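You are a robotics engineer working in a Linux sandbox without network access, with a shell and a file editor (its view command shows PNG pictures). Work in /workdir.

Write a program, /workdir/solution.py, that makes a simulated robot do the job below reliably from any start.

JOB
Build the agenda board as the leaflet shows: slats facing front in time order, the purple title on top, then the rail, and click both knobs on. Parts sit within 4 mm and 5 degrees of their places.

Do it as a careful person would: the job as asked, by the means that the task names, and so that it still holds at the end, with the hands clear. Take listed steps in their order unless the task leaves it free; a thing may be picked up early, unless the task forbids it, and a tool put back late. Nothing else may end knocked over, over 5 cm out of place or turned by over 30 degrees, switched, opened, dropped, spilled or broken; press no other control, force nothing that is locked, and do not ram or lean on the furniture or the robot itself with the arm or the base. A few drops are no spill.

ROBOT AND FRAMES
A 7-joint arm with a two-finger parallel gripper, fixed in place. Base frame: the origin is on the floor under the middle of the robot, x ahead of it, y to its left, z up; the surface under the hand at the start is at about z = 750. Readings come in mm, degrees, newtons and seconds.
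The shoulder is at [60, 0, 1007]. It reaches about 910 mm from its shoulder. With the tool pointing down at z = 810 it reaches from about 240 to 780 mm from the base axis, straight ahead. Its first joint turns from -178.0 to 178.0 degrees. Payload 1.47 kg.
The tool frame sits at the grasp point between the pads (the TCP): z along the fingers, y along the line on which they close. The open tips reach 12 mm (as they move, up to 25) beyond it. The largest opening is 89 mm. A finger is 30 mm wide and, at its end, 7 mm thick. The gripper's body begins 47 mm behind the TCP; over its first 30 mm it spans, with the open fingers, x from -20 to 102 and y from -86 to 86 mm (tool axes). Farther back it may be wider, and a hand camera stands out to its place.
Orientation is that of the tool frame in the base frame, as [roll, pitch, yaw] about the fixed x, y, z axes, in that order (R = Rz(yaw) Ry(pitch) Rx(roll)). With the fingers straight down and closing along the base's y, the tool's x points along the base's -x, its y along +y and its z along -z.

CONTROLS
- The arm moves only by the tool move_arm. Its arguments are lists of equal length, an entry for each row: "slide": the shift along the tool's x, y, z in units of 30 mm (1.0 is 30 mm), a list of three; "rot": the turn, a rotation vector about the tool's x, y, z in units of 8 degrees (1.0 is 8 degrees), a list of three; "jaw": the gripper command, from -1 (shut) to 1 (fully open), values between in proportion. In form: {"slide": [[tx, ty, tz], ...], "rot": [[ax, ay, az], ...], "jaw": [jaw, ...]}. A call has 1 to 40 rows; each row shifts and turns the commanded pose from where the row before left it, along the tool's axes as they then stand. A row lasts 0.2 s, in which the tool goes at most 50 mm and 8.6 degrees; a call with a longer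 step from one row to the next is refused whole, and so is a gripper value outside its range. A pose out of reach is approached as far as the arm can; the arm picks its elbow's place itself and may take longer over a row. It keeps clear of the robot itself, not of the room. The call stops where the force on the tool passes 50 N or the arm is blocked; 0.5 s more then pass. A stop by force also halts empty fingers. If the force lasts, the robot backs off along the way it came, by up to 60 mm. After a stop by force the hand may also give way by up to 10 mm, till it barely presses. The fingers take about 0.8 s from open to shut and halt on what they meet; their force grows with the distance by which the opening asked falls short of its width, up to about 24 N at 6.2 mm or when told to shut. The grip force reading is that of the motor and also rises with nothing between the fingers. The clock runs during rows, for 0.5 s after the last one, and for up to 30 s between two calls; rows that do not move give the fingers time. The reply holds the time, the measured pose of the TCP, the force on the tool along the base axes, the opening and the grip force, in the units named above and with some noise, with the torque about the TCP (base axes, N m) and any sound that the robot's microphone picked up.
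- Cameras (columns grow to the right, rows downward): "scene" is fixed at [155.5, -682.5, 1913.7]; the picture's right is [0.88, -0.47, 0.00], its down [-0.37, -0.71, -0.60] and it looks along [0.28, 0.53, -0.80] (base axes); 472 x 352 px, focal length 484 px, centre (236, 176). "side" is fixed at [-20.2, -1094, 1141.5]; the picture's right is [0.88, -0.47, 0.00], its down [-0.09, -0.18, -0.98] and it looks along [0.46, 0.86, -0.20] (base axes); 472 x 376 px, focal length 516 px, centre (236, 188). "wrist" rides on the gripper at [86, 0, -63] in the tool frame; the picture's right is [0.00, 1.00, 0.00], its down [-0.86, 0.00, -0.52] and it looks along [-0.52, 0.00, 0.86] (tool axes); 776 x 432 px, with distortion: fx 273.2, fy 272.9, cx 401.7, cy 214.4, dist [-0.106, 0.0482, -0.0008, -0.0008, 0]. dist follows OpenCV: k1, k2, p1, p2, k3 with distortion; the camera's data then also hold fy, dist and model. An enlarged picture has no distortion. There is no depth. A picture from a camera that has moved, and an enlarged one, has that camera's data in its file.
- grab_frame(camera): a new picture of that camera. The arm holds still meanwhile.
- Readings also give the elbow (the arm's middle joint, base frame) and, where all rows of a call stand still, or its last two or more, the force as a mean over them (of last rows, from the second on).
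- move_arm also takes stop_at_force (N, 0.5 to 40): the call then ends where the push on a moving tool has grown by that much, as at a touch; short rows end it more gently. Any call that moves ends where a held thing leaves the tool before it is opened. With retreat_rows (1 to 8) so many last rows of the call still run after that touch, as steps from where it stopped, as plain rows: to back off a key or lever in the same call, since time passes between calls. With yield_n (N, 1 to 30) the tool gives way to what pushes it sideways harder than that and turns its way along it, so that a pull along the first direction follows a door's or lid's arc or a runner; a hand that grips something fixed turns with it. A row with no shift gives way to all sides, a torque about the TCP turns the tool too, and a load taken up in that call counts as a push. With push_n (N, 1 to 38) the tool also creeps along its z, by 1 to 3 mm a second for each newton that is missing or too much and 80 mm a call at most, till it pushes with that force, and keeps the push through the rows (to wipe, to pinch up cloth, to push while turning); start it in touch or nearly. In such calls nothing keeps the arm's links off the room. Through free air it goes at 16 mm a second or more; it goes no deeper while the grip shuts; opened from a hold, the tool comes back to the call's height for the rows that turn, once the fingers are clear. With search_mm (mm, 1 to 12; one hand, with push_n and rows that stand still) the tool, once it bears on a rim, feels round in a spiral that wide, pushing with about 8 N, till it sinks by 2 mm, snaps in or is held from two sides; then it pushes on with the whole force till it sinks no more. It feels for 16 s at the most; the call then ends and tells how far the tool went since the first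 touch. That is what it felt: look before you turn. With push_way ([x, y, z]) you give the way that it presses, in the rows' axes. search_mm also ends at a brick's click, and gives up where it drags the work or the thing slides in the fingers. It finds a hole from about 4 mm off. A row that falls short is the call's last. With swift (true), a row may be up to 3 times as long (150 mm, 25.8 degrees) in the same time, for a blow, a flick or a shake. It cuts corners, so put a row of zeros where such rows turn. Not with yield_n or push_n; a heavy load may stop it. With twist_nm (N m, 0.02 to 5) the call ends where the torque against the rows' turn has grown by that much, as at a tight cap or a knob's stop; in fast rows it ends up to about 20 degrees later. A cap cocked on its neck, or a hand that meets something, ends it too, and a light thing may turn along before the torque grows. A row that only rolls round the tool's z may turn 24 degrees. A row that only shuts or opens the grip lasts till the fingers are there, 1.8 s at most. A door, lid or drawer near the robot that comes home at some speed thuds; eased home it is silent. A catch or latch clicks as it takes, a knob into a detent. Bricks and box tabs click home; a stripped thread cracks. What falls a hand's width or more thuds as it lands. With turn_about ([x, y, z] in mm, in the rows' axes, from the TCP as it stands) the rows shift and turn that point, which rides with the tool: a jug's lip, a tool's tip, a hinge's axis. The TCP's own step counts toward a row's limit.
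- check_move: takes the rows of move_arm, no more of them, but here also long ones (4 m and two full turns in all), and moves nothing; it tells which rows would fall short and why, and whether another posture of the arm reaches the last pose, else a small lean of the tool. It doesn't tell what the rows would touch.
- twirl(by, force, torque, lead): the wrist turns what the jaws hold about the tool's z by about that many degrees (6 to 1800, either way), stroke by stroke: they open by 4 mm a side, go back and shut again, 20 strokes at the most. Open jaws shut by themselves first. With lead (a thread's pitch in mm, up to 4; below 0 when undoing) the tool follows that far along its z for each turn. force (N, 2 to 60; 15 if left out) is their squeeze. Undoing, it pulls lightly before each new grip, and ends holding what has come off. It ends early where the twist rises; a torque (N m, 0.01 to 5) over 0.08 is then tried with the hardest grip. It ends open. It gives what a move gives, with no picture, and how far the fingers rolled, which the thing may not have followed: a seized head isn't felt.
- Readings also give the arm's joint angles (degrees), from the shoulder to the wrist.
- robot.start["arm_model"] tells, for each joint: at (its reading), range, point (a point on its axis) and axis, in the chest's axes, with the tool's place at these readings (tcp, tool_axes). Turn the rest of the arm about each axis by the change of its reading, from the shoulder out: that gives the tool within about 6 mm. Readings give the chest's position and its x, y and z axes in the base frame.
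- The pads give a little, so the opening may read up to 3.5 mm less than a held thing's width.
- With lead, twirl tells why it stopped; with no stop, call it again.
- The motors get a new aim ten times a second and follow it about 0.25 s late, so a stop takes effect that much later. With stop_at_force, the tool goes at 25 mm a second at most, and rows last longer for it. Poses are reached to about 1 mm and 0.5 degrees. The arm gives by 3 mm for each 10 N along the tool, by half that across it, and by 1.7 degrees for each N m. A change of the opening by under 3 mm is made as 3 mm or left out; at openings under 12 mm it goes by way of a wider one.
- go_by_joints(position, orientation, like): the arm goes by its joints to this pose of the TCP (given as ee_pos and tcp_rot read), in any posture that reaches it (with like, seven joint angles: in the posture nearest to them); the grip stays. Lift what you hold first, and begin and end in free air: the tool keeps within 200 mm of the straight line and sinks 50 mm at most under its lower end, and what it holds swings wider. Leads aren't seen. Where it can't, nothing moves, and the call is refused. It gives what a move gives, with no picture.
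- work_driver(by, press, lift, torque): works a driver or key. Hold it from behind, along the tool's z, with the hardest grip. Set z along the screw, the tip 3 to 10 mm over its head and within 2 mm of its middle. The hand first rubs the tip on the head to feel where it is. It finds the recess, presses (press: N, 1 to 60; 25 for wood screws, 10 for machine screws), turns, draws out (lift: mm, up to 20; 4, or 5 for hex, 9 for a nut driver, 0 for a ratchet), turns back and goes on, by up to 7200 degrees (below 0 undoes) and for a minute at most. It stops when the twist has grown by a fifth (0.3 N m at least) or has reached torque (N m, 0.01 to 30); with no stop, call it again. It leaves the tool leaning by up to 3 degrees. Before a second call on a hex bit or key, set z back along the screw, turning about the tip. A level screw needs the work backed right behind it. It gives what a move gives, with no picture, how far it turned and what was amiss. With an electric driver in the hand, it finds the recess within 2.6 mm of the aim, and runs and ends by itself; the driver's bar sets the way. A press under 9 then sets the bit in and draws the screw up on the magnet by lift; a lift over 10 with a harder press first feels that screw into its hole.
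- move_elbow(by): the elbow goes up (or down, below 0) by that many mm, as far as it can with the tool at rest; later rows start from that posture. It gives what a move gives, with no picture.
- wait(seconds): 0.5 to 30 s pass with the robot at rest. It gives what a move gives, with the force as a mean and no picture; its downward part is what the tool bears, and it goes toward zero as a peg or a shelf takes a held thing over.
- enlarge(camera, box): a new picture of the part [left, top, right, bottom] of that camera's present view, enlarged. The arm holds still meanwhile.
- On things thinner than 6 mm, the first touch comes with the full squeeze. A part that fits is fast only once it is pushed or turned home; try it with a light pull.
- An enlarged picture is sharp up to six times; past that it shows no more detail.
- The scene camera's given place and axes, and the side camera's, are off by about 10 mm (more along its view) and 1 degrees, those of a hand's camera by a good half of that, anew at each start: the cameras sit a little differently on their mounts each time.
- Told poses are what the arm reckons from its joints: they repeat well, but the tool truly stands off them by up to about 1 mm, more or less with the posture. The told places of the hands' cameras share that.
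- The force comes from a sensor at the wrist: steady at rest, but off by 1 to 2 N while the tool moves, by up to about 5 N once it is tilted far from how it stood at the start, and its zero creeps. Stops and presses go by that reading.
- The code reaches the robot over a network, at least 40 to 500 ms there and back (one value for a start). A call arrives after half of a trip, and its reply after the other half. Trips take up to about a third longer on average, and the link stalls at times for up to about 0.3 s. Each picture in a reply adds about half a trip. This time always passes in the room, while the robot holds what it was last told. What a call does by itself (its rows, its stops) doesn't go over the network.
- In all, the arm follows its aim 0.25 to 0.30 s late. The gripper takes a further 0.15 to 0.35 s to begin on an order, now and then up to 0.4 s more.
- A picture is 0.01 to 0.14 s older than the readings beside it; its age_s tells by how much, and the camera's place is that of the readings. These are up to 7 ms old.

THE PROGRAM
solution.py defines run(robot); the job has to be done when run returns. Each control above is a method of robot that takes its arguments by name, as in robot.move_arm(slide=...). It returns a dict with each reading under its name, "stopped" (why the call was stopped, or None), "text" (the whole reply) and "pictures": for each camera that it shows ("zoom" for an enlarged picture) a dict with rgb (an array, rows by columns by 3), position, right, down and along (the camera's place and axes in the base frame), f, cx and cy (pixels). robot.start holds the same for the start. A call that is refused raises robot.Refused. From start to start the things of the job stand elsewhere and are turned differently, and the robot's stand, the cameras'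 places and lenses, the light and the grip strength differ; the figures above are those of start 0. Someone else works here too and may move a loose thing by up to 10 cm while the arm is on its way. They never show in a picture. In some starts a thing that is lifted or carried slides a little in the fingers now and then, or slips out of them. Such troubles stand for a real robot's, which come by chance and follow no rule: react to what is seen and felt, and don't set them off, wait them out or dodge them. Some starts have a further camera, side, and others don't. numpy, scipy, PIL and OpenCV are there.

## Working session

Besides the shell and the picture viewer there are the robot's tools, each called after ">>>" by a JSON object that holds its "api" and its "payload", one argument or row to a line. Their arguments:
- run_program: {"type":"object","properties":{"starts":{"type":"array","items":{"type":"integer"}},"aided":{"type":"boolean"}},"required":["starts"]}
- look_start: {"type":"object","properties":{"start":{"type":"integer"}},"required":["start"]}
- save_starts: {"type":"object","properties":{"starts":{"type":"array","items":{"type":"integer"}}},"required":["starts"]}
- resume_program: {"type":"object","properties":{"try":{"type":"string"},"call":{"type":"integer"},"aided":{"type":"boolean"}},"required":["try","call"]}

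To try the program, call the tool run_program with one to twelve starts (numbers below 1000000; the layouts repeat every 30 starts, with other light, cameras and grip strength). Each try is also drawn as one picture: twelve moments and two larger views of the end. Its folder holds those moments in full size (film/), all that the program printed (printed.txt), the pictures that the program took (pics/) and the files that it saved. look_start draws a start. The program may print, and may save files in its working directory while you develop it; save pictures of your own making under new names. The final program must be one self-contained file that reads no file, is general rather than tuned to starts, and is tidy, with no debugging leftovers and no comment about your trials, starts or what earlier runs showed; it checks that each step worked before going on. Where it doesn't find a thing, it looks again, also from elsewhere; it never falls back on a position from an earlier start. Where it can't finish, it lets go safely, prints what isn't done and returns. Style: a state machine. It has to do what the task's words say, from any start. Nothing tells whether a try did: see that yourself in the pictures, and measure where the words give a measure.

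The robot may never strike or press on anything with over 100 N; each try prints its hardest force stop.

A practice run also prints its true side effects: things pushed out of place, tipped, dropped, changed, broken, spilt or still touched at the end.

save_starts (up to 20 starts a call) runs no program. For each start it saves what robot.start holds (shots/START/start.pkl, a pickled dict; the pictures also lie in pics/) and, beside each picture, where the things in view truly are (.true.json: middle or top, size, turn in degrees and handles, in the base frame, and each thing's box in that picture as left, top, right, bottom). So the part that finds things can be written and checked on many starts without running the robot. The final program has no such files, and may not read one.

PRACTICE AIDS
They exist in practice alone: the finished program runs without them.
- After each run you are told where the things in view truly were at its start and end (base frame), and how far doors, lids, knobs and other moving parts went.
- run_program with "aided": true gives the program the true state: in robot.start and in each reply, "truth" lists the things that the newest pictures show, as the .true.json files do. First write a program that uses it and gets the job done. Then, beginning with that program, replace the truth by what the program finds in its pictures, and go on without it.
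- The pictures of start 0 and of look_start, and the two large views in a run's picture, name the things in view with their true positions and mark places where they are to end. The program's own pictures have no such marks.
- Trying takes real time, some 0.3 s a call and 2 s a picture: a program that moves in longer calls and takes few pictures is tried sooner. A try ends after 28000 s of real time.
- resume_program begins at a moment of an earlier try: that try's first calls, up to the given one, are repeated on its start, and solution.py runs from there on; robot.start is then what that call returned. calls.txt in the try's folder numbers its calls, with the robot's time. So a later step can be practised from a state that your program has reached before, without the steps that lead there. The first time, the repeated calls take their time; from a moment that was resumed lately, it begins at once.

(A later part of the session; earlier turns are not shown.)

>>> {"api": "run_program", "payload": {
  "starts": [14,2,17,10,4,20,9,27]
}}

```text
start 14: the program ran to its end; ended at 868 s after 367 calls; force stops 0; side effects: none; picture: runs/033_start14/film.png
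truly, at the start (base frame, mm): agenda plinth middle [507.0, 232.0, 768.0], turned 61.0 degrees; grooved post middle [720.0, 10.0, 864.0], turned -84.0 degrees; grooved post middle [726.0, -49.0, 864.0], turned 96.0 degrees; blue slat middle [492.0, 528.0, 768.0], turned -88.0 degrees; teal slat middle [594.0, 532.0, 768.0], turned -88.0 degrees; green slat middle [424.0, 525.0, 768.0], turned -88.0 degrees; yellow slat middle [526.0, 529.0, 768.0], turned -88.0 degrees; orange slat middle [390.0, 523.0, 768.0], turned -88.0 degrees; red slat middle [560.0, 531.0, 768.0], turned -88.0 degrees; purple slat middle [458.0, 526.0, 768.0], turned -88.0 degrees; top rail middle [559.0, -108.0, 768.0], turned -93.0 degrees; black knob middle [695.0, -121.0, 763.0], turned -66.0 degrees; black knob middle [691.0, -213.0, 763.0], turned 100.0 degrees; slat rack middle [492.0, 528.0, 757.0], turned -88.0 degrees
truly, at the end (base frame, mm): agenda plinth middle [507.0, 232.0, 768.0], turned 61.0 degrees; grooved post middle [456.0, 139.0, 866.0], turned 61.0 degrees; grooved post middle [558.0, 325.0, 866.0], turned -119.0 degrees; blue slat middle [507.0, 231.0, 798.0], turned 61.0 degrees; teal slat middle [507.0, 231.0, 822.0], turned 61.0 degrees; green slat middle [508.0, 232.0, 846.0], turned 61.0 degrees; yellow slat middle [538.0, 531.0, 768.0], turned -87.0 degrees; orange slat middle [403.0, 525.0, 768.0], turned -87.0 degrees; red slat middle [572.0, 533.0, 768.0], turned -87.0 degrees; purple slat middle [470.0, 528.0, 768.0], turned -87.0 degrees; top rail middle [559.0, -108.0, 768.0], turned -93.0 degrees; black knob middle [695.0, -121.0, 763.0], turned -66.0 degrees; black knob middle [691.0, -213.0, 763.0], turned 100.0 degrees; post block middle [723.0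, -20.0, 768.0], turned -84.0 degrees; rail rest middle [559.0, -108.0, 757.0], turned -93.0 degrees
CARRY: injected drop
CARRY: injected drop
CARRY: injected drop
PICK: the fingers missed the green
PICK: the green is no longer there
Not done: yellow, orange, red, purple, rail, knob, knob

start 2: the program ran to its end; ended at 812 s after 358 calls; force stops 0; side effects: none; picture: runs/033_start2/film.png
truly, at the start (base frame, mm): agenda plinth middle [621.0, 288.0, 768.0], turned -177.0 degrees; grooved post middle [661.0, 163.0, 864.0], turned -54.0 degrees; grooved post middle [696.0, 115.0, 864.0], turned 126.0 degrees; blue slat middle [473.0, 511.0, 768.0], turned -113.0 degrees; teal slat middle [566.0, 471.0, 768.0], turned -113.0 degrees; green slat middle [410.0, 538.0, 768.0], turned -113.0 degrees; yellow slat middle [504.0, 497.0, 768.0], turned -113.0 degrees; orange slat middle [379.0, 551.0, 768.0], turned -113.0 degrees; red slat middle [535.0, 484.0, 768.0], turned -113.0 degrees; purple slat middle [441.0, 524.0, 768.0], turned -113.0 degrees; top rail middle [576.0, 19.0, 768.0], turned -90.0 degrees; black knob middle [682.0, 9.0, 763.0], turned 89.0 degrees; black knob middle [735.0, -103.0, 763.0], turned -110.0 degrees; rail rest middle [576.0, 19.0, 757.0], turned -90.0 degrees; post block middle [679.0, 139.0, 768.0], turned -54.0 degrees; red plug middle [598.0, -185.0, 756.0], turned -90.0 degrees
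truly, at the end (base frame, mm): agenda plinth middle [621.0, 288.0, 768.0], turned -177.0 degrees; grooved post middle [515.0, 282.0, 866.0], turned 3.0 degrees; grooved post middle [726.0, 295.0, 866.0], turned -177.0 degrees; blue slat middle [620.0, 289.0, 798.0], turned -177.0 degrees; teal slat middle [621.0, 289.0, 822.0], turned -177.0 degrees; green slat middle [621.0, 289.0, 846.0], turned -177.0 degrees; yellow slat middle [504.0, 497.0, 768.0], turned -113.0 degrees; orange slat middle [379.0, 551.0, 768.0], turned -113.0 degrees; red slat middle [535.0, 484.0, 768.0], turned -113.0 degrees; purple slat middle [441.0, 524.0, 768.0], turned -113.0 degrees; top rail middle [576.0, 19.0, 768.0], turned -90.0 degrees; black knob middle [682.0, 9.0, 763.0], turned 89.0 degrees; black knob middle [735.0, -103.0, 763.0], turned -110.0 degrees; slat rack middle [473.0, 511.0, 757.0], turned -113.0 degrees; post block middle [679.0, 139.0, 768.0], turned -54.0 degrees
CARRY: injected drop
CARRY: injected drop
CARRY: injected drop
INSERT: the green stopped short of its place
Not done: yellow, orange, red, purple, rail, knob, knob

start 17: the program ran to its end; ended at 744 s after 303 calls; force stops 0; side effects: none; picture: runs/033_start17/film.png
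truly, at the start (base frame, mm): agenda plinth middle [503.0, 157.0, 768.0], turned -172.0 degrees; grooved post middle [613.0, -106.0, 864.0], turned -91.0 degrees; grooved post middle [612.0, -166.0, 864.0], turned 89.0 degrees; blue slat middle [600.0, 416.0, 768.0], turned -55.0 degrees; teal slat middle [684.0, 475.0, 768.0], turned -55.0 degrees; green slat middle [544.0, 377.0, 768.0], turned -55.0 degrees; yellow slat middle [628.0, 436.0, 768.0], turned -55.0 degrees; orange slat middle [516.0, 358.0, 768.0], turned -55.0 degrees; red slat middle [656.0, 455.0, 768.0], turned -55.0 degrees; purple slat middle [572.0, 397.0, 768.0], turned -55.0 degrees; top rail middle [518.0, -88.0, 768.0], turned -81.0 degrees; black knob middle [677.0, -75.0, 763.0], turned 79.0 degrees; black knob middle [684.0, -227.0, 763.0], turned 26.0 degrees; rail rest middle [518.0, -88.0, 757.0], turned -81.0 degrees
truly, at the end (base frame, mm): agenda plinth middle [503.0, 157.0, 768.0], turned -172.0 degrees; grooved post middle [398.0, 142.0, 866.0], turned 8.0 degrees; grooved post middle [608.0, 172.0, 866.0], turned -172.0 degrees; blue slat middle [504.0, 157.0, 798.0], turned -172.0 degrees; teal slat middle [503.0, 157.0, 822.0], turned -172.0 degrees; green slat middle [503.0, 157.0, 846.0], turned -172.0 degrees; yellow slat middle [628.0, 435.0, 768.0], turned -55.0 degrees; orange slat middle [517.0, 357.0, 768.0], turned -55.0 degrees; red slat middle [656.0, 455.0, 768.0], turned -55.0 degrees; purple slat middle [572.0, 396.0, 768.0], turned -55.0 degrees; top rail middle [518.0, -88.0, 768.0], turned -81.0 degrees; black knob middle [677.0, -75.0, 763.0], turned 79.0 degrees; black knob middle [684.0, -227.0, 763.0], turned 26.0 degrees; slat rack middle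 [600.0, 416.0, 757.0], turned -55.0 degrees
CARRY: injected drop
CARRY: injected drop
CARRY: injected drop
Not done: yellow, orange, red, purple, rail, knob, knob

start 10: the program ran to its end; ended at 621 s after 300 calls; force stops 0; side effects: none; picture: runs/033_start10/film.png
truly, at the start (base frame, mm): agenda plinth middle [567.0, 171.0, 768.0], turned 3.0 degrees; grooved post middle [778.0, -58.0, 864.0], turned -114.0 degrees; grooved post middle [753.0, -113.0, 864.0], turned 66.0 degrees; blue slat middle [571.0, 354.0, 768.0], turned -91.0 degrees; teal slat middle [673.0, 353.0, 768.0], turned -91.0 degrees; green slat middle [503.0, 355.0, 768.0], turned -91.0 degrees; yellow slat middle [605.0, 354.0, 768.0], turned -91.0 degrees; orange slat middle [469.0, 356.0, 768.0], turned -91.0 degrees; red slat middle [639.0, 353.0, 768.0], turned -91.0 degrees; purple slat middle [537.0, 355.0, 768.0], turned -91.0 degrees; top rail middle [559.0, -197.0, 768.0], turned -86.0 degrees; black knob middle [725.0, -221.0, 763.0], turned 114.0 degrees; black knob middle [642.0, -305.0, 763.0], turned 113.0 degrees; rail rest middle [559.0, -197.0, 757.0], turned -86.0 degrees; red plug middle [598.0, -385.0, 756.0], turned -90.0 degrees; post block middle [765.0, -85.0, 768.0], turned -114.0 degrees
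truly, at the end (base frame, mm): agenda plinth middle [567.0, 171.0, 768.0], turned 3.0 degrees; grooved post middle [461.0, 167.0, 866.0], turned 3.0 degrees; grooved post middle [673.0, 176.0, 866.0], turned -177.0 degrees; blue slat middle [566.0, 172.0, 798.0], turned 3.0 degrees; teal slat middle [568.0, 172.0, 822.0], turned 2.0 degrees; green slat middle [568.0, 172.0, 846.0], turned 3.0 degrees; yellow slat middle [605.0, 354.0, 768.0], turned -91.0 degrees; orange slat middle [469.0, 356.0, 768.0], turned -91.0 degrees; red slat middle [639.0, 354.0, 768.0], turned -91.0 degrees; purple slat middle [536.0, 355.0, 768.0], turned -91.0 degrees; top rail middle [559.0, -197.0, 768.0], turned -86.0 degrees; black knob middle [725.0, -221.0, 763.0], turned 114.0 degrees; black knob middle [642.0, -305.0, 763.0], turned 113.0 degrees; rail rest middle [559.0, -197.0, 757.0], turned -86.0 degrees; post block middle [765.0, -85.0, 768.0], turned -114.0 degrees; slat rack middle [570.0, 355.0, 757.0], turned -91.0 degrees
CARRY: injected drop
CARRY: injected drop
CARRY: injected drop
Not done: yellow, orange, red, purple, rail, knob, knob

start 4: the program ran to its end; ended at 760 s after 346 calls; force stops 0; side effects: none; picture: runs/033_start4/film.png
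truly, at the start (base frame, mm): agenda plinth middle [586.0, 166.0, 768.0], turned 171.0 degrees; grooved post middle [696.0, -10.0, 864.0], turned -86.0 degrees; grooved post middle [700.0, -70.0, 864.0], turned 94.0 degrees; blue slat middle [492.0, 364.0, 768.0], turned -94.0 degrees; teal slat middle [594.0, 357.0, 768.0], turned -94.0 degrees; green slat middle [425.0, 368.0, 768.0], turned -94.0 degrees; yellow slat middle [526.0, 361.0, 768.0], turned -94.0 degrees; orange slat middle [391.0, 370.0, 768.0], turned -94.0 degrees; red slat middle [560.0, 359.0, 768.0], turned -94.0 degrees; purple slat middle [458.0, 366.0, 768.0], turned -94.0 degrees; top rail middle [558.0, -119.0, 768.0], turned -59.0 degrees; black knob middle [762.0, -184.0, 763.0], turned 96.0 degrees; black knob middle [768.0, -293.0, 763.0], turned 69.0 degrees; slat rack middle [492.0, 364.0, 757.0], turned -94.0 degrees
truly, at the end (base frame, mm): agenda plinth middle [586.0, 166.0, 768.0], turned 171.0 degrees; grooved post middle [482.0, 182.0, 866.0], turned -9.0 degrees; grooved post middle [691.0, 150.0, 866.0], turned 171.0 degrees; blue slat middle [587.0, 166.0, 798.0], turned 171.0 degrees; teal slat middle [585.0, 166.0, 822.0], turned 171.0 degrees; green slat middle [587.0, 166.0, 846.0], turned 171.0 degrees; yellow slat middle [525.0, 361.0, 768.0], turned -94.0 degrees; orange slat middle [390.0, 370.0, 768.0], turned -94.0 degrees; red slat middle [559.0, 359.0, 768.0], turned -94.0 degrees; purple slat middle [457.0, 366.0, 768.0], turned -94.0 degrees; top rail middle [558.0, -119.0, 768.0], turned -59.0 degrees; black knob middle [762.0, -184.0, 763.0], turned 96.0 degrees; black knob middle [768.0, -293.0, 763.0], turned 69.0 degrees; slat rack middle [491.0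, 364.0, 757.0], turned -94.0 degrees; agenda board leaflet middle [843.0, 336.0, 883.0], turned -89.0 degrees; post block middle [698.0, -40.0, 768.0], turned -86.0 degrees
CARRY: injected drop
CARRY: injected drop
CARRY: injected drop
Not done: yellow, orange, red, purple, rail, knob, knob

start 20: the program ran to its end; ended at 491 s after 249 calls; force stops 0; side effects: none; picture: runs/033_start20/film.png
truly, at the start (base frame, mm): agenda plinth middle [619.0, 56.0, 768.0], turned 1.0 degrees; grooved post middle [691.0, -66.0, 864.0], turned -87.0 degrees; grooved post middle [695.0, -126.0, 864.0], turned 93.0 degrees; blue slat middle [642.0, 276.0, 768.0], turned -109.0 degrees; teal slat middle [738.0, 242.0, 768.0], turned -109.0 degrees; green slat middle [578.0, 298.0, 768.0], turned -109.0 degrees; yellow slat middle [674.0, 264.0, 768.0], turned -109.0 degrees; orange slat middle [545.0, 309.0, 768.0], turned -109.0 degrees; red slat middle [706.0, 253.0, 768.0], turned -109.0 degrees; purple slat middle [610.0, 287.0, 768.0], turned -109.0 degrees; top rail middle [545.0, -191.0, 768.0], turned -96.0 degrees; black knob middle [765.0, -96.0, 763.0], turned 53.0 degrees; black knob middle [732.0, -248.0, 763.0], turned 62.0 degrees; slat rack middle [642.0, 276.0, 757.0], turned -109.0 degrees
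truly, at the end (base frame, mm): agenda plinth middle [619.0, 56.0, 768.0], turned 1.0 degrees; grooved post middle [513.0, 55.0, 866.0], turned 1.0 degrees; grooved post middle [725.0, 57.0, 866.0], turned -180.0 degrees; blue slat middle [618.0, 56.0, 798.0], turned 1.0 degrees; teal slat middle [619.0, 56.0, 822.0], turned 1.0 degrees; green slat middle [620.0, 56.0, 846.0], turned 1.0 degrees; yellow slat middle [674.0, 264.0, 768.0], turned -109.0 degrees; orange slat middle [546.0, 309.0, 768.0], turned -109.0 degrees; red slat middle [706.0, 253.0, 768.0], turned -109.0 degrees; purple slat middle [610.0, 287.0, 768.0], turned -109.0 degrees; top rail middle [545.0, -191.0, 768.0], turned -96.0 degrees; black knob middle [765.0, -96.0, 763.0], turned 53.0 degrees; black knob middle [732.0, -248.0, 763.0], turned 62.0 degrees; post block middle [693.0, -96.0, 768.0], turned -87.0 degrees; rail rest middle [545.0, -191.0, 757.0], turned -96.0 degrees; red plug middle [598.0, -385.0, 756.0], turned -90.0 degrees
CARRY: injected drop
CARRY: injected drop
CARRY: injected drop
Not done: yellow, orange, red, purple, rail, knob, knob

start 9: the program ran to its end; ended at 987 s after 454 calls; force stops 0; side effects: none; picture: runs/033_start9/film.png
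truly, at the start (base frame, mm): agenda plinth middle [423.0, 35.0, 768.0], turned -161.0 degrees; grooved post middle [632.0, 3.0, 864.0], turned -61.0 degrees; grooved post middle [661.0, -49.0, 864.0], turned 119.0 degrees; blue slat middle [558.0, 377.0, 768.0], turned -78.0 degrees; teal slat middle [658.0, 398.0, 768.0], turned -78.0 degrees; green slat middle [491.0, 364.0, 768.0], turned -78.0 degrees; yellow slat middle [591.0, 384.0, 768.0], turned -78.0 degrees; orange slat middle [458.0, 357.0, 768.0], turned -78.0 degrees; red slat middle [624.0, 391.0, 768.0], turned -78.0 degrees; purple slat middle [524.0, 370.0, 768.0], turned -78.0 degrees; top rail middle [548.0, -266.0, 768.0], turned -91.0 degrees; black knob middle [695.0, -249.0, 763.0], turned 80.0 degrees; black knob middle [765.0, -204.0, 763.0], turned 102.0 degrees; slat rack middle [558.0, 377.0, 757.0], turned -78.0 degrees
truly, at the end (base frame, mm): agenda plinth middle [423.0, 35.0, 768.0], turned -161.0 degrees; grooved post middle [323.0, 0.0, 866.0], turned 19.0 degrees; grooved post middle [523.0, 69.0, 866.0], turned -161.0 degrees; blue slat middle [423.0, 34.0, 798.0], turned -161.0 degrees; teal slat middle [424.0, 35.0, 822.0], turned -161.0 degrees; green slat middle [424.0, 35.0, 846.0], turned -161.0 degrees; yellow slat middle [591.0, 383.0, 768.0], turned -78.0 degrees; orange slat middle [457.0, 356.0, 768.0], turned -78.0 degrees; red slat middle [624.0, 390.0, 768.0], turned -78.0 degrees; purple slat middle [523.0, 369.0, 768.0], turned -78.0 degrees; top rail middle [548.0, -266.0, 768.0], turned -91.0 degrees; black knob middle [695.0, -249.0, 763.0], turned 80.0 degrees; black knob middle [765.0, -204.0, 763.0], turned 102.0 degrees
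INSERT: the post stopped short of its place
INSERT: the post stopped short of its place
INSERT: the post stopped short of its place
CARRY: injected drop
CARRY: injected drop
CARRY: injected drop
PICK: the hand did not get to the green
PICK: the hand did not get to the green
Not done: yellow, orange, red, purple, rail, knob, knob

start 27: the program ran to its end; ended at 651 s after 246 calls; force stops 0; side effects: none; picture: runs/033_start27/film.png
truly, at the start (base frame, mm): agenda plinth middle [555.0, 60.0, 768.0], turned -8.0 degrees; grooved post middle [743.0, -77.0, 864.0], turned -56.0 degrees; grooved post middle [777.0, -127.0, 864.0], turned 124.0 degrees; blue slat middle [544.0, 285.0, 768.0], turned -66.0 degrees; teal slat middle [638.0, 325.0, 768.0], turned -66.0 degrees; green slat middle [482.0, 258.0, 768.0], turned -66.0 degrees; yellow slat middle [576.0, 298.0, 768.0], turned -66.0 degrees; orange slat middle [451.0, 244.0, 768.0], turned -66.0 degrees; red slat middle [607.0, 312.0, 768.0], turned -66.0 degrees; purple slat middle [513.0, 271.0, 768.0], turned -66.0 degrees; top rail middle [404.0, -160.0, 768.0], turned -69.0 degrees; black knob middle [589.0, -232.0, 763.0], turned 115.0 degrees; black knob middle [645.0, -232.0, 763.0], turned -170.0 degrees; rail rest middle [404.0, -160.0, 757.0], turned -69.0 degrees; slat rack middle [544.0, 285.0, 757.0], turned -66.0 degrees
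truly, at the end (base frame, mm): agenda plinth middle [555.0, 60.0, 768.0], turned -8.0 degrees; grooved post middle [450.0, 75.0, 866.0], turned -8.0 degrees; grooved post middle [660.0, 45.0, 866.0], turned 172.0 degrees; blue slat middle [472.0, 455.0, 760.0], turned -63.0 degrees; teal slat middle [636.0, 326.0, 768.0], turned -66.0 degrees; green slat middle [480.0, 256.0, 768.0], turned -66.0 degrees; yellow slat middle [526.0, 405.0, 767.0], turned -65.0 degrees; orange slat middle [449.0, 242.0, 768.0], turned -66.0 degrees; red slat middle [605.0, 312.0, 768.0], turned -66.0 degrees; purple slat middle [512.0, 270.0, 768.0], turned -66.0 degrees; top rail middle [404.0, -160.0, 768.0], turned -69.0 degrees; black knob middle [589.0, -232.0, 763.0], turned 115.0 degrees; black knob middle [645.0, -232.0, 763.0], turned -170.0 degrees; slat rack middle [542.0, 284.0, 757.0], turned -66.0 degrees
CARRY: injected drop
PICK: the hand did not get to the blue
PICK: the hand did not get to the blue
PICK: the fingers missed the blue
PICK: the fingers missed the blue
PICK: the fingers missed the blue
SET_DOWN: the blue slipped out
failed blue
Not done: blue, teal, green, yellow, orange, red, purple, rail, knob, knob
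```

```bash
cd /workdir/dev; for s in 27 14 9 2 17 10 4 20; do echo "--- $s"; timeout 60 python sm.py 033_start$s DROPPED 40 | cut -c1-260; grep -h 'NEIGH\|  DRAG' ../runs/033_start$s/log.txt | cut -c1-42| tr '\n' ';' | sed 's/NEIGHBOURS/N/g; s/array//g; s/  */ /g'; echo; done
```

```text
--- 27
 DROPPED blue surv find L032=0.88@638,326,756 t1 drag find L063=0.99@513,271,756 t0 pick !the hand did not get to the blue!
 find L118=0.92@538,317,765 t92 drag find L140=0.99@513,271,756 t1 pick !the hand did not get to the blue!
 find L162=0.87@638,325,756 t1 pick !the fingers missed the blue!
 find L194=0.99@512,271,756 t1 drag find L219=0.94@606,312,756 t1 pick !the fingers missed the blue!
 find L246=0.89@605,312,757 t1 pick !the fingers missed the blue!
 find L273=0.88@604,312,757 t0 drag find L300=0.81@511,270,756 t0 pick gaug set_ !the blue slipped out! OUTCOME failed fini
 N 5 of 6; DRAG (([-120., -0., 0.]), '[55; N 3 of 6; N 4 of 6; N 4 of 6; DRAG (([-65., 0., 0.]), '[543.5; N 3 of 6; N 3 of 6; N 3 of 6; DRAG (([-65., 0., 0.]), '[514.2; N 3 of 6; N 3 of 6; N 3 of 6; DRAG (([-35., -20., 0.]), '[486.9; N 3 of 6;
--- 14
 DROPPED blue surv find L038=0.92@559,532,757 t0 drag find L060=1.00@594,534,757 t1 pick gaug set_ gaug
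 find L089=1.00@508,233,750 t0 pick gaug OUTCOME ok carr inse rele chec
 find L123=0.85@594,532,756 t0 pick gaug set_ gaug find L127=0.93@420,-77,749 t0 pick gaug DROPPED teal
 surv find L141=1.00@421,-77,749 t0 pick gaug OUTCOME ok carr inse rele chec
 find L161=0.98@425,526,756 t0 pick gaug DROPPED green surv find L166=0.97@561,532,756 t3 pick !the fingers missed the green!
 find L267=1.00@508,233,750 t0 pick !the green is no longer there!
 find L321=0.66@452,523,769 t91 drag find L336=0.69@451,558,765 t91 pick gaug set_ gaug
 find L360=1.00@508,233,750 t0 pick gaug OUTCOME ok carr inse rele chec fini
 N 6 of 6; DRAG (([40., 0., 0.]), '[482.52 5; N 6 of 6; N 6 of 6; N 0 of 5; N 2 of 4; N 1 of 4; N 0 of 4; N 2 of 4; N 0 of 4; N 2 of 4; N 1 of 4; N 0 of 4; DRAG (([-40., 0., 0.]), '[439.1; N 0 of 4; N 2 of 4;
--- 9
 DROPPED blue surv find L080=1.00@587,383,767 t90 drag find L089=1.00@459,351,755 t0 pick gaug set_ gaug
 find L117=1.00@423,34,750 t0 pick gaug OUTCOME ok carr inse rele chec
 find L151=0.98@658,397,755 t0 pick gaug DROPPED teal surv find L158=1.00@523,369,756 t0 drag
 find L183=1.00@523,369,756 t0 pick gaug set_ gaug find L207=1.00@423,34,750 t0 pick gaug OUTCOME ok carr inse rele chec
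 find L240=0.98@491,363,755 t0 pick gaug DROPPED green surv find L245=0.98@625,390,756 t1 drag
 find L268=0.97@456,355,756 t0 pick !the hand did not get to the green!
 find L293=0.99@457,356,757 t0 pick !the hand did not get to the green!
 find L318=0.99@456,356,756 t0 pick gaug set_ gaug find L351=1.00@420,-243,750 t0 pick gaug OUTCOME ok carr inse rele chec fini
 N 6 of 6; DRAG (([65., -0., 0.]), '[568.06 3; N 6 of 6; N 5 of 6; N 3 of 5; DRAG (([40., 0., 0.]), '[637.6 4; N 3 of 5; N 5 of 5; N 4 of 4; DRAG (([120., 0., 0.]), '[494.9; N 3 of 4; N 3 of 4; N 3 of 4; N 0 of 4;
--- 2
 DROPPED blue surv find L036=0.99@535,482,756 t0 drag find L060=0.99@504,496,756 t0 pick gaug set_ gaug
 find L087=1.00@619,288,750 t0 pick gaug set_ gaug find L124=1.00@381,239,750 t0 pick gaug OUTCOME ok carr inse rele chec
 find L150=0.72@565,468,756 t0 pick gaug set_ gaug find L154=0.96@420,41,749 t0 pick gaug DROPPED teal
 surv find L164=1.00@413,40,749 t0 pick gaug OUTCOME ok carr inse rele chec
 find L188=0.98@410,536,756 t0 pick gaug DROPPED green surv find L209=0.99@437,526,766 t89 drag
 find L221=1.00@439,594,766 t92 pick gaug set_ gaug find L242=1.00@619,287,750 t0 pick gaug OUTCOME ok carr inse !the green stopped short of its pla! gaug OUTCOME ok carr inse rele chec fini
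 N 6 of 6; DRAG (([120., 0., 0.]), '[467.5; N 6 of 6; N 6 of 6; N 0 of 6; N 0 of 5; N 4 of 4; DRAG (([-65., -0., 0.]), '[422.4; N 4 of 4; N 4 of 4;
--- 17
 DROPPED blue surv find L050=1.00@614,432,768 t90 drag find L060=1.00@684,473,756 t0 pick gaug set_ gaug
 find L093=1.00@502,157,750 t0 pick gaug OUTCOME ok carr inse rele chec
 find L127=0.94@682,475,755 t0 pick gaug DROPPED teal surv find L143=0.90@681,473,761 t9 drag
 find L168=0.99@741,378,761 t7 pick gaug set_ gaug find L187=0.95@379,-200,749 t1 pick gaug OUTCOME ok carr inse rele chec
 find L210=0.98@546,378,756 t0 pick gaug DROPPED green surv find L223=0.98@538,372,765 t1 pick gaug OUTCOME ok carr inse rele chec fini
 N 4 of 6; DRAG (([65., -0., 0.]), '[596.56 4; N 5 of 6; N 6 of 6; N 2 of 5; DRAG (([120., -0., 0.]), '[682.0; N 2 of 5; N 0 of 5; N 2 of 4;
--- 10
 DROPPED blue surv find L042=1.00@577,353,764 t0 pick gaug OUTCOME ok carr inse rele chec
 find L064=0.77@672,352,756 t0 pick gaug set_ gaug find L068=0.98@380,-120,750 t0 pick gaug DROPPED teal
 surv find L078=0.74@373,-120,751 t1 pick gaug OUTCOME ok carr inse rele chec
 find L102=0.98@502,355,755 t0 pick gaug DROPPED green surv find L119=1.00@531,356,766 t89 drag
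 find L131=0.97@639,353,756 t1 pick gaug set_ gaug find L156=1.00@567,171,750 t0 pick gaug OUTCOME ok carr inse rele chec fini
 N 6 of 6; N 0 of 5; N 3 of 4; DRAG (([-65., 0., 0.]), '[513.6; N 3 of 4; N 4 of 4;
--- 4
 DROPPED blue surv find L055=1.00@487,364,768 t91 drag find L061=0.99@424,368,756 t1 pick gaug set_ gaug
 find L089=1.00@587,166,750 t0 pick gaug OUTCOME ok carr inse rele chec
 find L127=0.96@595,357,756 t0 pick gaug DROPPED teal surv find L154=1.00@586,358,768 t90 drag
 find L157=1.00@391,369,756 t0 pick gaug set_ gaug find L183=1.00@587,166,750 t0 pick gaug OUTCOME ok carr inse rele chec
 find L216=0.97@424,368,755 t0 pick gaug DROPPED green surv find L237=0.95@455,364,773 t100 drag
 find L246=0.94@459,367,757 t0 pick gaug set_ gaug find L270=1.00@586,166,749 t0 pick gaug OUTCOME ok carr inse rele chec fini
 N 6 of 6; DRAG (([-65., -0., 0.]), '[480.6; N 6 of 6; N 6 of 6; N 4 of 5; DRAG (([-65., 0., 0.]), '[579.7; N 5 of 5; N 5 of 5; N 4 of 4; DRAG (([-65., 0., 0.]), '[438.8; N 4 of 4; N 4 of 4;
--- 20
 DROPPED blue surv find L032=1.00@737,242,756 t1 pick gaug OUTCOME ok carr inse rele chec
 find L062=0.72@736,241,756 t0 pick gaug set_ gaug find L067=1.00@379,42,749 t0 pick gaug DROPPED teal
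 surv find L077=1.00@372,42,749 t1 pick gaug OUTCOME ok carr inse rele chec
 find L101=0.73@576,298,756 t0 pick gaug DROPPED green surv find L104=1.00@673,265,757 t1 pick gaug OUTCOME ok carr inse rele chec fini
 N 6 of 6; N 0 of 5; N 4 of 4;
```

```bash
cd /workdir; awk '/DROPPED blue/{f=1} f' runs/033_start27/log.txt | grep -v '^  contrast\|^  print\|  route' | awk '/^  L[0-9]/{ if ($3+0>=0.80 || prev ~ /enlarge/ ) print; prev=$0; next} {print; prev=$0}' | sed -E 's/ j\[.*e\[[^]]*\]//; s/ d \[[^]]*\] r \[[^]]*\]//' | grep -v 'enlarge\|grab_frame' | cut -c1-170 | head -150
```

```text
DROPPED blue [547.83 289.99 771.45] r[-21.9   -0.   -66.68]
== RECOVER blue call 88 real 209
   #89 159.8 move1  [562.6, 288.3, 832.9] [157.0, -18.4, -59.0] F[-1.0, -0.4, 1.0] w18.8  
   #90 160.8 move2  [563.0, 288.0, 862.4] [157.0, -18.3, -59.0] F[-1.1, -0.6, 0.7] w18.8  
== SURVEY blue call 90 real 210
   #91 162.7 move1  [562.8, 287.9, 862.5] [157.0, -18.4, -59.0] F[-1.0, -0.5, 0.9] w88.8  
   #92 167.6 move17  [522.6, -304.2, 1163.7] [-179.9, -28.2, -33.3] F[-1.2, 0.0, 0.5] w88.8  
   ?? text out of reach, approached as far as the arm can: row 1
   #93 168.9 move0  [521.8, -304.7, 1163.2] [-179.9, -28.2, -33.3] F[-1.3, -0.1, 0.6] w88.8  
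   #95 171.9 move10  [358.1, 26.6, 1162.8] [-179.9, -30.0, 5.0] F[-0.4, 0.3, -0.4] w88.8  
   ?? text out of reach, approached as far as the arm can: row 1
   #96 172.9 move0  [358.0, 26.5, 1162.6] [-179.8, -30.0, 4.9] F[-0.2, 0.4, -0.5] w88.8  
   #98 176.6 move10  [523.2, 368.9, 1165.8] [179.9, -27.9, 38.7] F[1.2, 0.8, -1.0] w88.8  
  spot metal (402,-159,111) (366,-63,111) (436,-253,106) (798,465,12) (393,528,178) 4.9s
  spot black (643,-235,0) (592,-235,0) (769,-580,0) (799,-520,0) (667,-574,0) 1.2s
  spot blue (563,295,115) (530,369,117) (608,224,129) (601,142,95) (471,437,132) 5.0s
  spot blue (558,293,112) (528,368,112) (588,219,109) (634,153,123) (204,571,175) 4.7s
  spot teal (638,322,112) (608,397,112) (670,248,115) (578,472,112) (763,253,83) 5.2s
  spot green (484,258,115) (450,332,115) (512,183,109) (544,110,112) (416,406,115) 5.2s
  spot yellow (583,287,112) (614,209,109) (553,362,112) (748,-580,0) (607,-580,0) 5.8s
  spot orange (452,244,112) (422,320,112) (480,159,103) (780,-125,123) (736,-57,123) 6.3s
  spot red (609,302,115) (643,229,115) (579,377,109) (600,-373,169) (520,-357,169) 4.6s
  spot purple (514,272,115) (545,197,112) (480,346,115) (575,122,112) (486,429,86) 4.2s
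== FIND blue call 99 real 269
   #100 196.8 move9  [450.5, 49.9, 1150.0] [-179.7, -20.0, 0.0] F[-0.3, 0.6, 0.1] w88.8  
   ?? text out of reach, approached as far as the arm can: row 1
   #101 198.2 move0  [451.0, 50.4, 1149.6] [-179.7, -20.0, 0.1] F[-0.1, 0.2, -0.2] w88.8  
   #102 202.4 go_b0  [450.3, 49.9, 1150.0] [-179.9, -20.0, -0.1] F[-0.1, 0.4, 0.0] w88.8  
   #103 205.5 move8  [588.6, 297.1, 1072.4] [-179.9, -0.2, 29.5] F[0.5, 0.3, -0.1] w88.8  
   #105 208.2 move5  [414.2, 227.3, 1033.5] [179.9, -35.7, 32.6] F[1.0, 0.8, -1.0] w88.8  
  L032_SLAT sup 0.88 at [638.45 326.33 756.29] r[  0.93  -0.04 -66.68] 1.1s
  L033_SLAT sup 0.84 at [482.1  257.45 756.04] r[ -0.65  -0.01 -66.68] 1.9s
  NEIGHBOURS 5 of 6
== PLAN blue call 106 real 331
== DRAG blue call 107 real 342
  DRAG (array([-120.,   -0.,    0.]), '[556.02 307.32 801.43] r[180.    -5.   113.33]')
   #109 232.2 move1  [414.2, 227.3, 1033.5] [179.9, -35.7, 32.6] F[1.0, 0.8, -0.9] w0.0  
   #110 235.7 move14  [556.2, 307.3, 830.6] [-180.0, -5.2, 113.6] F[0.7, 0.6, -0.2] w0.0  
   #111 239.1 move17 3 [556.6, 307.2, 796.8] [-180.0, -5.3, 113.5] F[0.5, 0.5, 0.4] w0.0  stopped in row 14: the force on the tool changed by as much as was ask
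   #112 247.8 move40  [516.8, 399.3, 795.1] [179.9, -5.2, 113.6] F[0.5, 0.7, 2.6] w0.0  
   #113 250.0 move8  [509.1, 417.0, 794.2] [179.8, -5.2, 113.5] F[1.1, -0.5, 3.4] w0.0  
   #114 251.1 move2  [509.0, 417.6, 829.0] [179.9, -5.3, 113.5] F[0.7, 0.7, -0.3] w0.0  
== FIND blue call 114 real 365
   #115 252.9 move1  [509.4, 417.7, 828.5] [-180.0, -5.3, 113.5] F[0.8, 0.7, -0.3] w88.8  
   #116 255.6 move10  [557.9, 399.9, 1068.4] [179.9, -0.4, 38.6] F[0.2, 0.5, -0.2] w88.8  
   #117 256.9 move3  [557.6, 400.1, 1068.6] [179.9, -0.4, 38.8] F[0.4, 0.7, 0.0] w88.8  
   #119 259.8 move6  [380.9, 334.3, 1032.6] [-180.0, -34.6, 46.0] F[1.7, 1.1, -1.2] w88.8  
  L058_SLAT sup 0.90 at [638.4  325.19 755.72] r[  0.3   -0.04 -66.64] 0.2s
  L062_SLAT sup 0.91 at [607.05 311.64 756.17] r[  0.64   0.01 -66.65] 0.2s
  L063_SLAT sup 0.99 at [513.03 271.34 755.81] r[ -0.3   -0.   -66.73] 0.2s
  NEIGHBOURS 3 of 6
   #121 276.7 move7  [596.2, 300.7, 1070.8] [179.9, 0.2, 29.2] F[0.4, 0.5, 0.2] w88.8  
   #123 279.4 move5  [423.7, 230.7, 1033.7] [179.7, -35.7, 32.3] F[0.9, 1.0, -1.2] w88.8  
  L082_SLAT sup 0.81 at [638.67 326.   756.38] r[  0.97   0.03 -66.65] 0.9s
  L083_SLAT sup 0.87 at [481.96 257.69 756.17] r[ -0.89   0.03 -66.67] 1.2s
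  NEIGHBOURS 4 of 6
  L099_SLAT sup 0.88 at [560.43 327.19 764.04] r[ 88.08   3.5  -65.75] 0.4s
  L103_SLAT sup 0.90 at [560.43 327.19 764.05] r[ 88.13   3.49 -65.75] 0.7s
== PLAN blue call 124 real 456
  grasp [-70.   -29.53  12.  ] r[-90.   0. -15.] lean 0.0 direct False
== PICK blue call 125 real 470
   #126 299.0 move1  [423.6, 230.7, 1033.6] [179.7, -35.7, 32.3] F[0.7, 0.9, -1.2] w35.6  
   #127 303.7 move16  [521.5, 383.6, 832.0] [178.1, -11.7, -65.4] F[-0.6, 0.2, 0.5] w35.6  
  L108_SLAT sup 0.82 at [538.1  317.12 764.94] r[-91.87   3.47 -65.63] 0.4s
   #129 306.3 move8 4 [521.6, 384.1, 806.5] [178.2, -11.7, -65.4] F[-0.7, 0.3, 1.6] w35.6  stopped in row 8: the force on the tool changed by as much as was aske
!! TROUBLE PICK the hand did not get to the blue
== RECOVER blue call 129 real 476
   #130 307.4 move2  [521.2, 383.8, 831.4] [178.1, -11.7, -65.4] F[-0.7, 0.1, 0.5] w35.6  
== FIND blue call 130 real 477
   #131 309.3 move1  [521.3, 383.9, 831.3] [178.1, -11.7, -65.4] F[-0.8, 0.0, 0.5] w88.8  
   #132 312.8 move14  [586.1, 326.7, 1070.3] [179.9, 0.2, 31.6] F[0.2, 0.7, -0.4] w88.8  
   #134 314.8 move5  [413.3, 252.7, 1034.6] [180.0, -35.5, 35.6] F[1.5, 0.8, -1.2] w88.8  
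  L109_SLAT sup 0.78 at [639.85 322.91 756.39] r[  0.9    0.01 -66.65] 0.4s
  L110_SLAT sup 0.88 at [481.8  257.61 756.18] r[ -0.84   0.02 -66.71] 0.3s
  L113_SLAT sup 0.90 at [607.18 311.84 757.08] r[  0.67  -0.01 -66.68] 1.2s
  L114_SLAT sup 0.81 at [513.45 271.33 756.89] r[ -0.55  -0.01 -66.65] 1.8s
  NEIGHBOURS 4 of 6
  L118_SLAT sup 0.92 at [537.83 317.34 764.61] r[-91.96   3.8  -66.12] 0.4s
  L130_SLAT sup 0.88 at [559.62 327.23 763.97] r[ 88.01   3.42 -66.25] 0.1s
== PLAN blue call 135 real 508
  grasp [-85.  -26.5  12. ] r[ 90.   0. 180.] lean 0.0 direct False
== DRAG blue call 136 real 516
  DRAG (array([-65.,   0.,   0.]), '[543.58 333.91 800.04] r[180.    -5.   113.88]')
   #138 335.3 move1  [413.2, 252.8, 1034.3] [180.0, -35.4, 35.5] F[1.2, 0.8, -1.3] w0.0  
   #139 338.8 move14  [543.6, 332.7, 829.8] [-179.8, -4.9, 113.7] F[0.9, 0.5, 0.0] w0.0  
   #140 342.4 move17 3 [542.9, 332.8, 792.3] [-179.8, -4.9, 113.6] F[1.0, 0.4, 0.5] w0.0  stopped in row 15: the force on the tool changed by as much as was ask
   #141 348.4 move27  [517.5, 393.2, 795.0] [-180.0, -4.9, 113.6] F[0.8, -0.3, 3.6] w0.0  
   #142 349.5 move2  [516.3, 393.0, 826.8] [-179.7, -5.0, 113.6] F[0.9, 0.7, -0.3] w0.0  
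== FIND blue call 142 real 533
   #143 351.4 move1  [516.7, 392.8, 827.2] [-179.8, -5.0, 113.6] F[0.8, 0.5, -0.4] w88.8  
   #144 354.2 move11  [565.5, 378.9, 1067.7] [-179.9, -0.2, 37.2] F[0.7, 0.2, -0.5] w88.8  
   #145 355.5 move3  [564.7, 379.5, 1068.0] [-179.9, -0.2, 37.2] F[0.4, 0.4, 0.2] w88.8  
   #146 356.4 move1  [564.0, 378.5, 1071.0] [-179.9, -0.2, 37.2] F[0.3, 0.2, 0.0] w88.8  
   #148 359.2 move6  [389.3, 308.6, 1033.8] [179.8, -34.9, 43.2] F[1.5, 0.8, -1.3] w88.8  
  L135_SLAT sup 0.85 at [638.43 325.29 755.85] r[  0.12  -0.01 -66.64] 0.2s
  L139_SLAT sup 0.93 at [607.1  311.86 756.43] r[  0.69   0.02 -66.67] 0.2s
  L140_SLAT sup 0.99 at [513.21 271.46 756.27] r[ -0.51  -0.   -66.68] 0.4s
  NEIGHBOURS 3 of 6
== PLAN blue call 149 real 556
  grasp [-45.   -29.53  12.  ] r[  90.    0. -165.] lean 0.0 direct False
== PICK blue call 150 real 562
   #151 374.7 move1  [389.2, 308.6, 1033.8] [179.8, -34.9, 43.2] F[1.5, 0.9, -1.3] w36.0  
   #152 378.3 move14  [494.6, 423.1, 823.4] [162.7, -5.1, 118.9] F[0.9, 1.0, -0.6] w36.0  
  L161_SLAT sup 0.85 at [512.34 376.55 764.92] r[-72.69  -9.21 -66.23] 0.3s
   #154 381.0 move8 4 [496.2, 422.6, 796.4] [162.7, -5.1, 118.3] F[1.2, 0.3, 1.2] w36.0  stopped in row 8: the force on the tool changed by as much as was aske
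!! TROUBLE PICK the hand did not get to the blue
== RECOVER blue call 154 real 568
   #155 382.0 move2  [494.7, 421.7, 822.8] [162.8, -5.1, 118.3] F[1.0, 0.7, -0.3] w36.0  
== FIND blue call 155 real 568
   #156 383.9 move1  [494.8, 421.9, 822.9] [162.8, -5.1, 118.3] F[1.0, 0.7, -0.3] w88.4  
   #157 387.3 move13  [564.0, 379.8, 1071.2] [180.0, -0.3, 36.9] F[0.4, 0.4, 0.3] w88.4  
   #159 389.6 move6  [388.9, 309.1, 1033.9] [-179.8, -35.4, 43.1] F[1.7, 0.8, -1.3] w88.4  
  L162_SLAT sup 0.87 at [638.36 325.2  755.64] r[  0.59  -0.07 -66.73] 0.7s
  NEIGHBOURS 3 of 6
  L171_SLAT sup 0.83 at [512.1  376.97 763.81] r[-73.47  -8.32 -66.51] 0.6s
== PLAN blue call 160 real 612
  grasp [ 70.   -29.53  12.  ] r[  90.    0. -165.] lean 0.0 direct False
== PICK blue call 161 real 625
   #162 405.7 move1  [388.9, 309.5, 1033.7] [-179.9, -35.2, 43.2] F[1.3, 1.0, -1.3] w35.6  
   #163 407.1 go_b0  [389.3, 309.4, 1033.7] [-179.9, -35.1, 43.2] F[1.3, 1.0, -1.3] w35.6  
   #164 410.8 move14  [541.3, 319.5, 838.9] [163.8, -6.1, 117.5] F[0.9, 0.7, -0.6] w35.6  
  L188_SLAT sup 0.93 at [512.77 377.28 763.8 ] r[-73.48  -8.31 -66.44] 0.1s
   #166 413.3 move8 4 [542.3, 319.1, 805.4] [163.8, -6.1, 117.9] F[1.0, 1.0, -0.5] w35.6  
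   #167 415.2 move6 3 [542.3, 319.2, 797.5] [163.8, -6.2, 117.9] F[0.9, 0.9, -0.4] w35.6  
   #168 420.8 move1  [542.2, 319.8, 798.1] [163.3, -6.2, 117.7] F[3.2, 2.5, 2.5] w29.1  
!! TROUBLE PICK the fingers missed the blue
== RECOVER blue call 168 real 637
   #169 422.1 move1  [542.3, 319.7, 796.5] [163.8, -6.1, 117.7] F[1.0, 0.9, -0.4] w36.0  
   #170 423.3 move3  [541.8, 320.0, 839.4] [163.6, -6.1, 117.7] F[0.8, 1.0, -0.3] w36.0  
== FIND blue call 170 real 639
   #171 424.8 move1  [541.8, 319.5, 839.1] [163.6, -6.1, 117.8] F[1.0, 0.8, -0.4] w88.8  
   #172 428.9 move13  [564.1, 379.1, 1070.7] [179.9, -0.2, 37.1] F[0.3, 0.4, 0.1] w88.8  
   #174 431.0 move6  [386.0, 310.9, 1033.4] [179.8, -35.3, 43.7] F[0.9, 0.6, -1.4] w88.8  
  L189_SLAT sup 0.92 at [636.85 325.19 755.7 ] r[  0.56  -0.05 -66.42] 0.4s
  L193_SLAT sup 0.98 at [605.53 311.48 756.29] r[  0.67  -0.02 -66.38] 0.3s
  L194_SLAT sup 0.99 at [511.87 270.67 756.32] r[ -0.54   0.02 -66.4 ] 0.3s
  NEIGHBOURS 3 of 6
  L206_SLAT sup 0.98 at [530.31 387.79 765.2 ] r[ 87.45  -8.12 -67.64] 0.2s
  L210_SLAT sup 0.98 at [530.31 387.8  765.27] r[ 87.67  -8.1  -67.65] 0.1s
== PLAN blue call 175 real 678
  grasp [  0.  -26.5  12. ] r[ 90.   0. 180.] lean 0.0 direct False
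== DRAG blue call 176 real 685
  DRAG (array([-65.,   0.,   0.]), '[514.25 395.06 809.3 ] r[180.    -5.   112.35]')
   #178 451.2 move1  [387.0, 310.8, 1033.2] [-180.0, -35.0, 43.6] F[1.3, 0.8, -1.3] w0.0  
   #179 454.6 move13  [514.3, 394.0, 838.5] [-179.8, -5.0, 112.1] F[0.4, 0.5, -0.1] w0.0  
   ?? text out of reach, approached as far as the arm can: row 1
   #180 456.0 move0  [514.5, 394.4, 838.9] [-179.9, -5.0, 112.0] F[0.7, 0.4, -0.1] w0.0  
   #181 460.1 move17 3 [514.8, 394.1, 795.0] [-179.9, -5.0, 112.5] F[0.7, 0.9, 0.7] w0.0  stopped in row 17: the force on the tool changed by as much as was ask
   #182 466.2 move27  [490.7, 454.0, 789.4] [180.0, -4.9, 112.5] F[0.9, -0.3, 3.4] w0.0  
   #183 467.4 move3  [490.4, 453.6, 836.7] [-179.9, -5.0, 112.5] F[0.6, 0.5, -0.2] w0.0  
```

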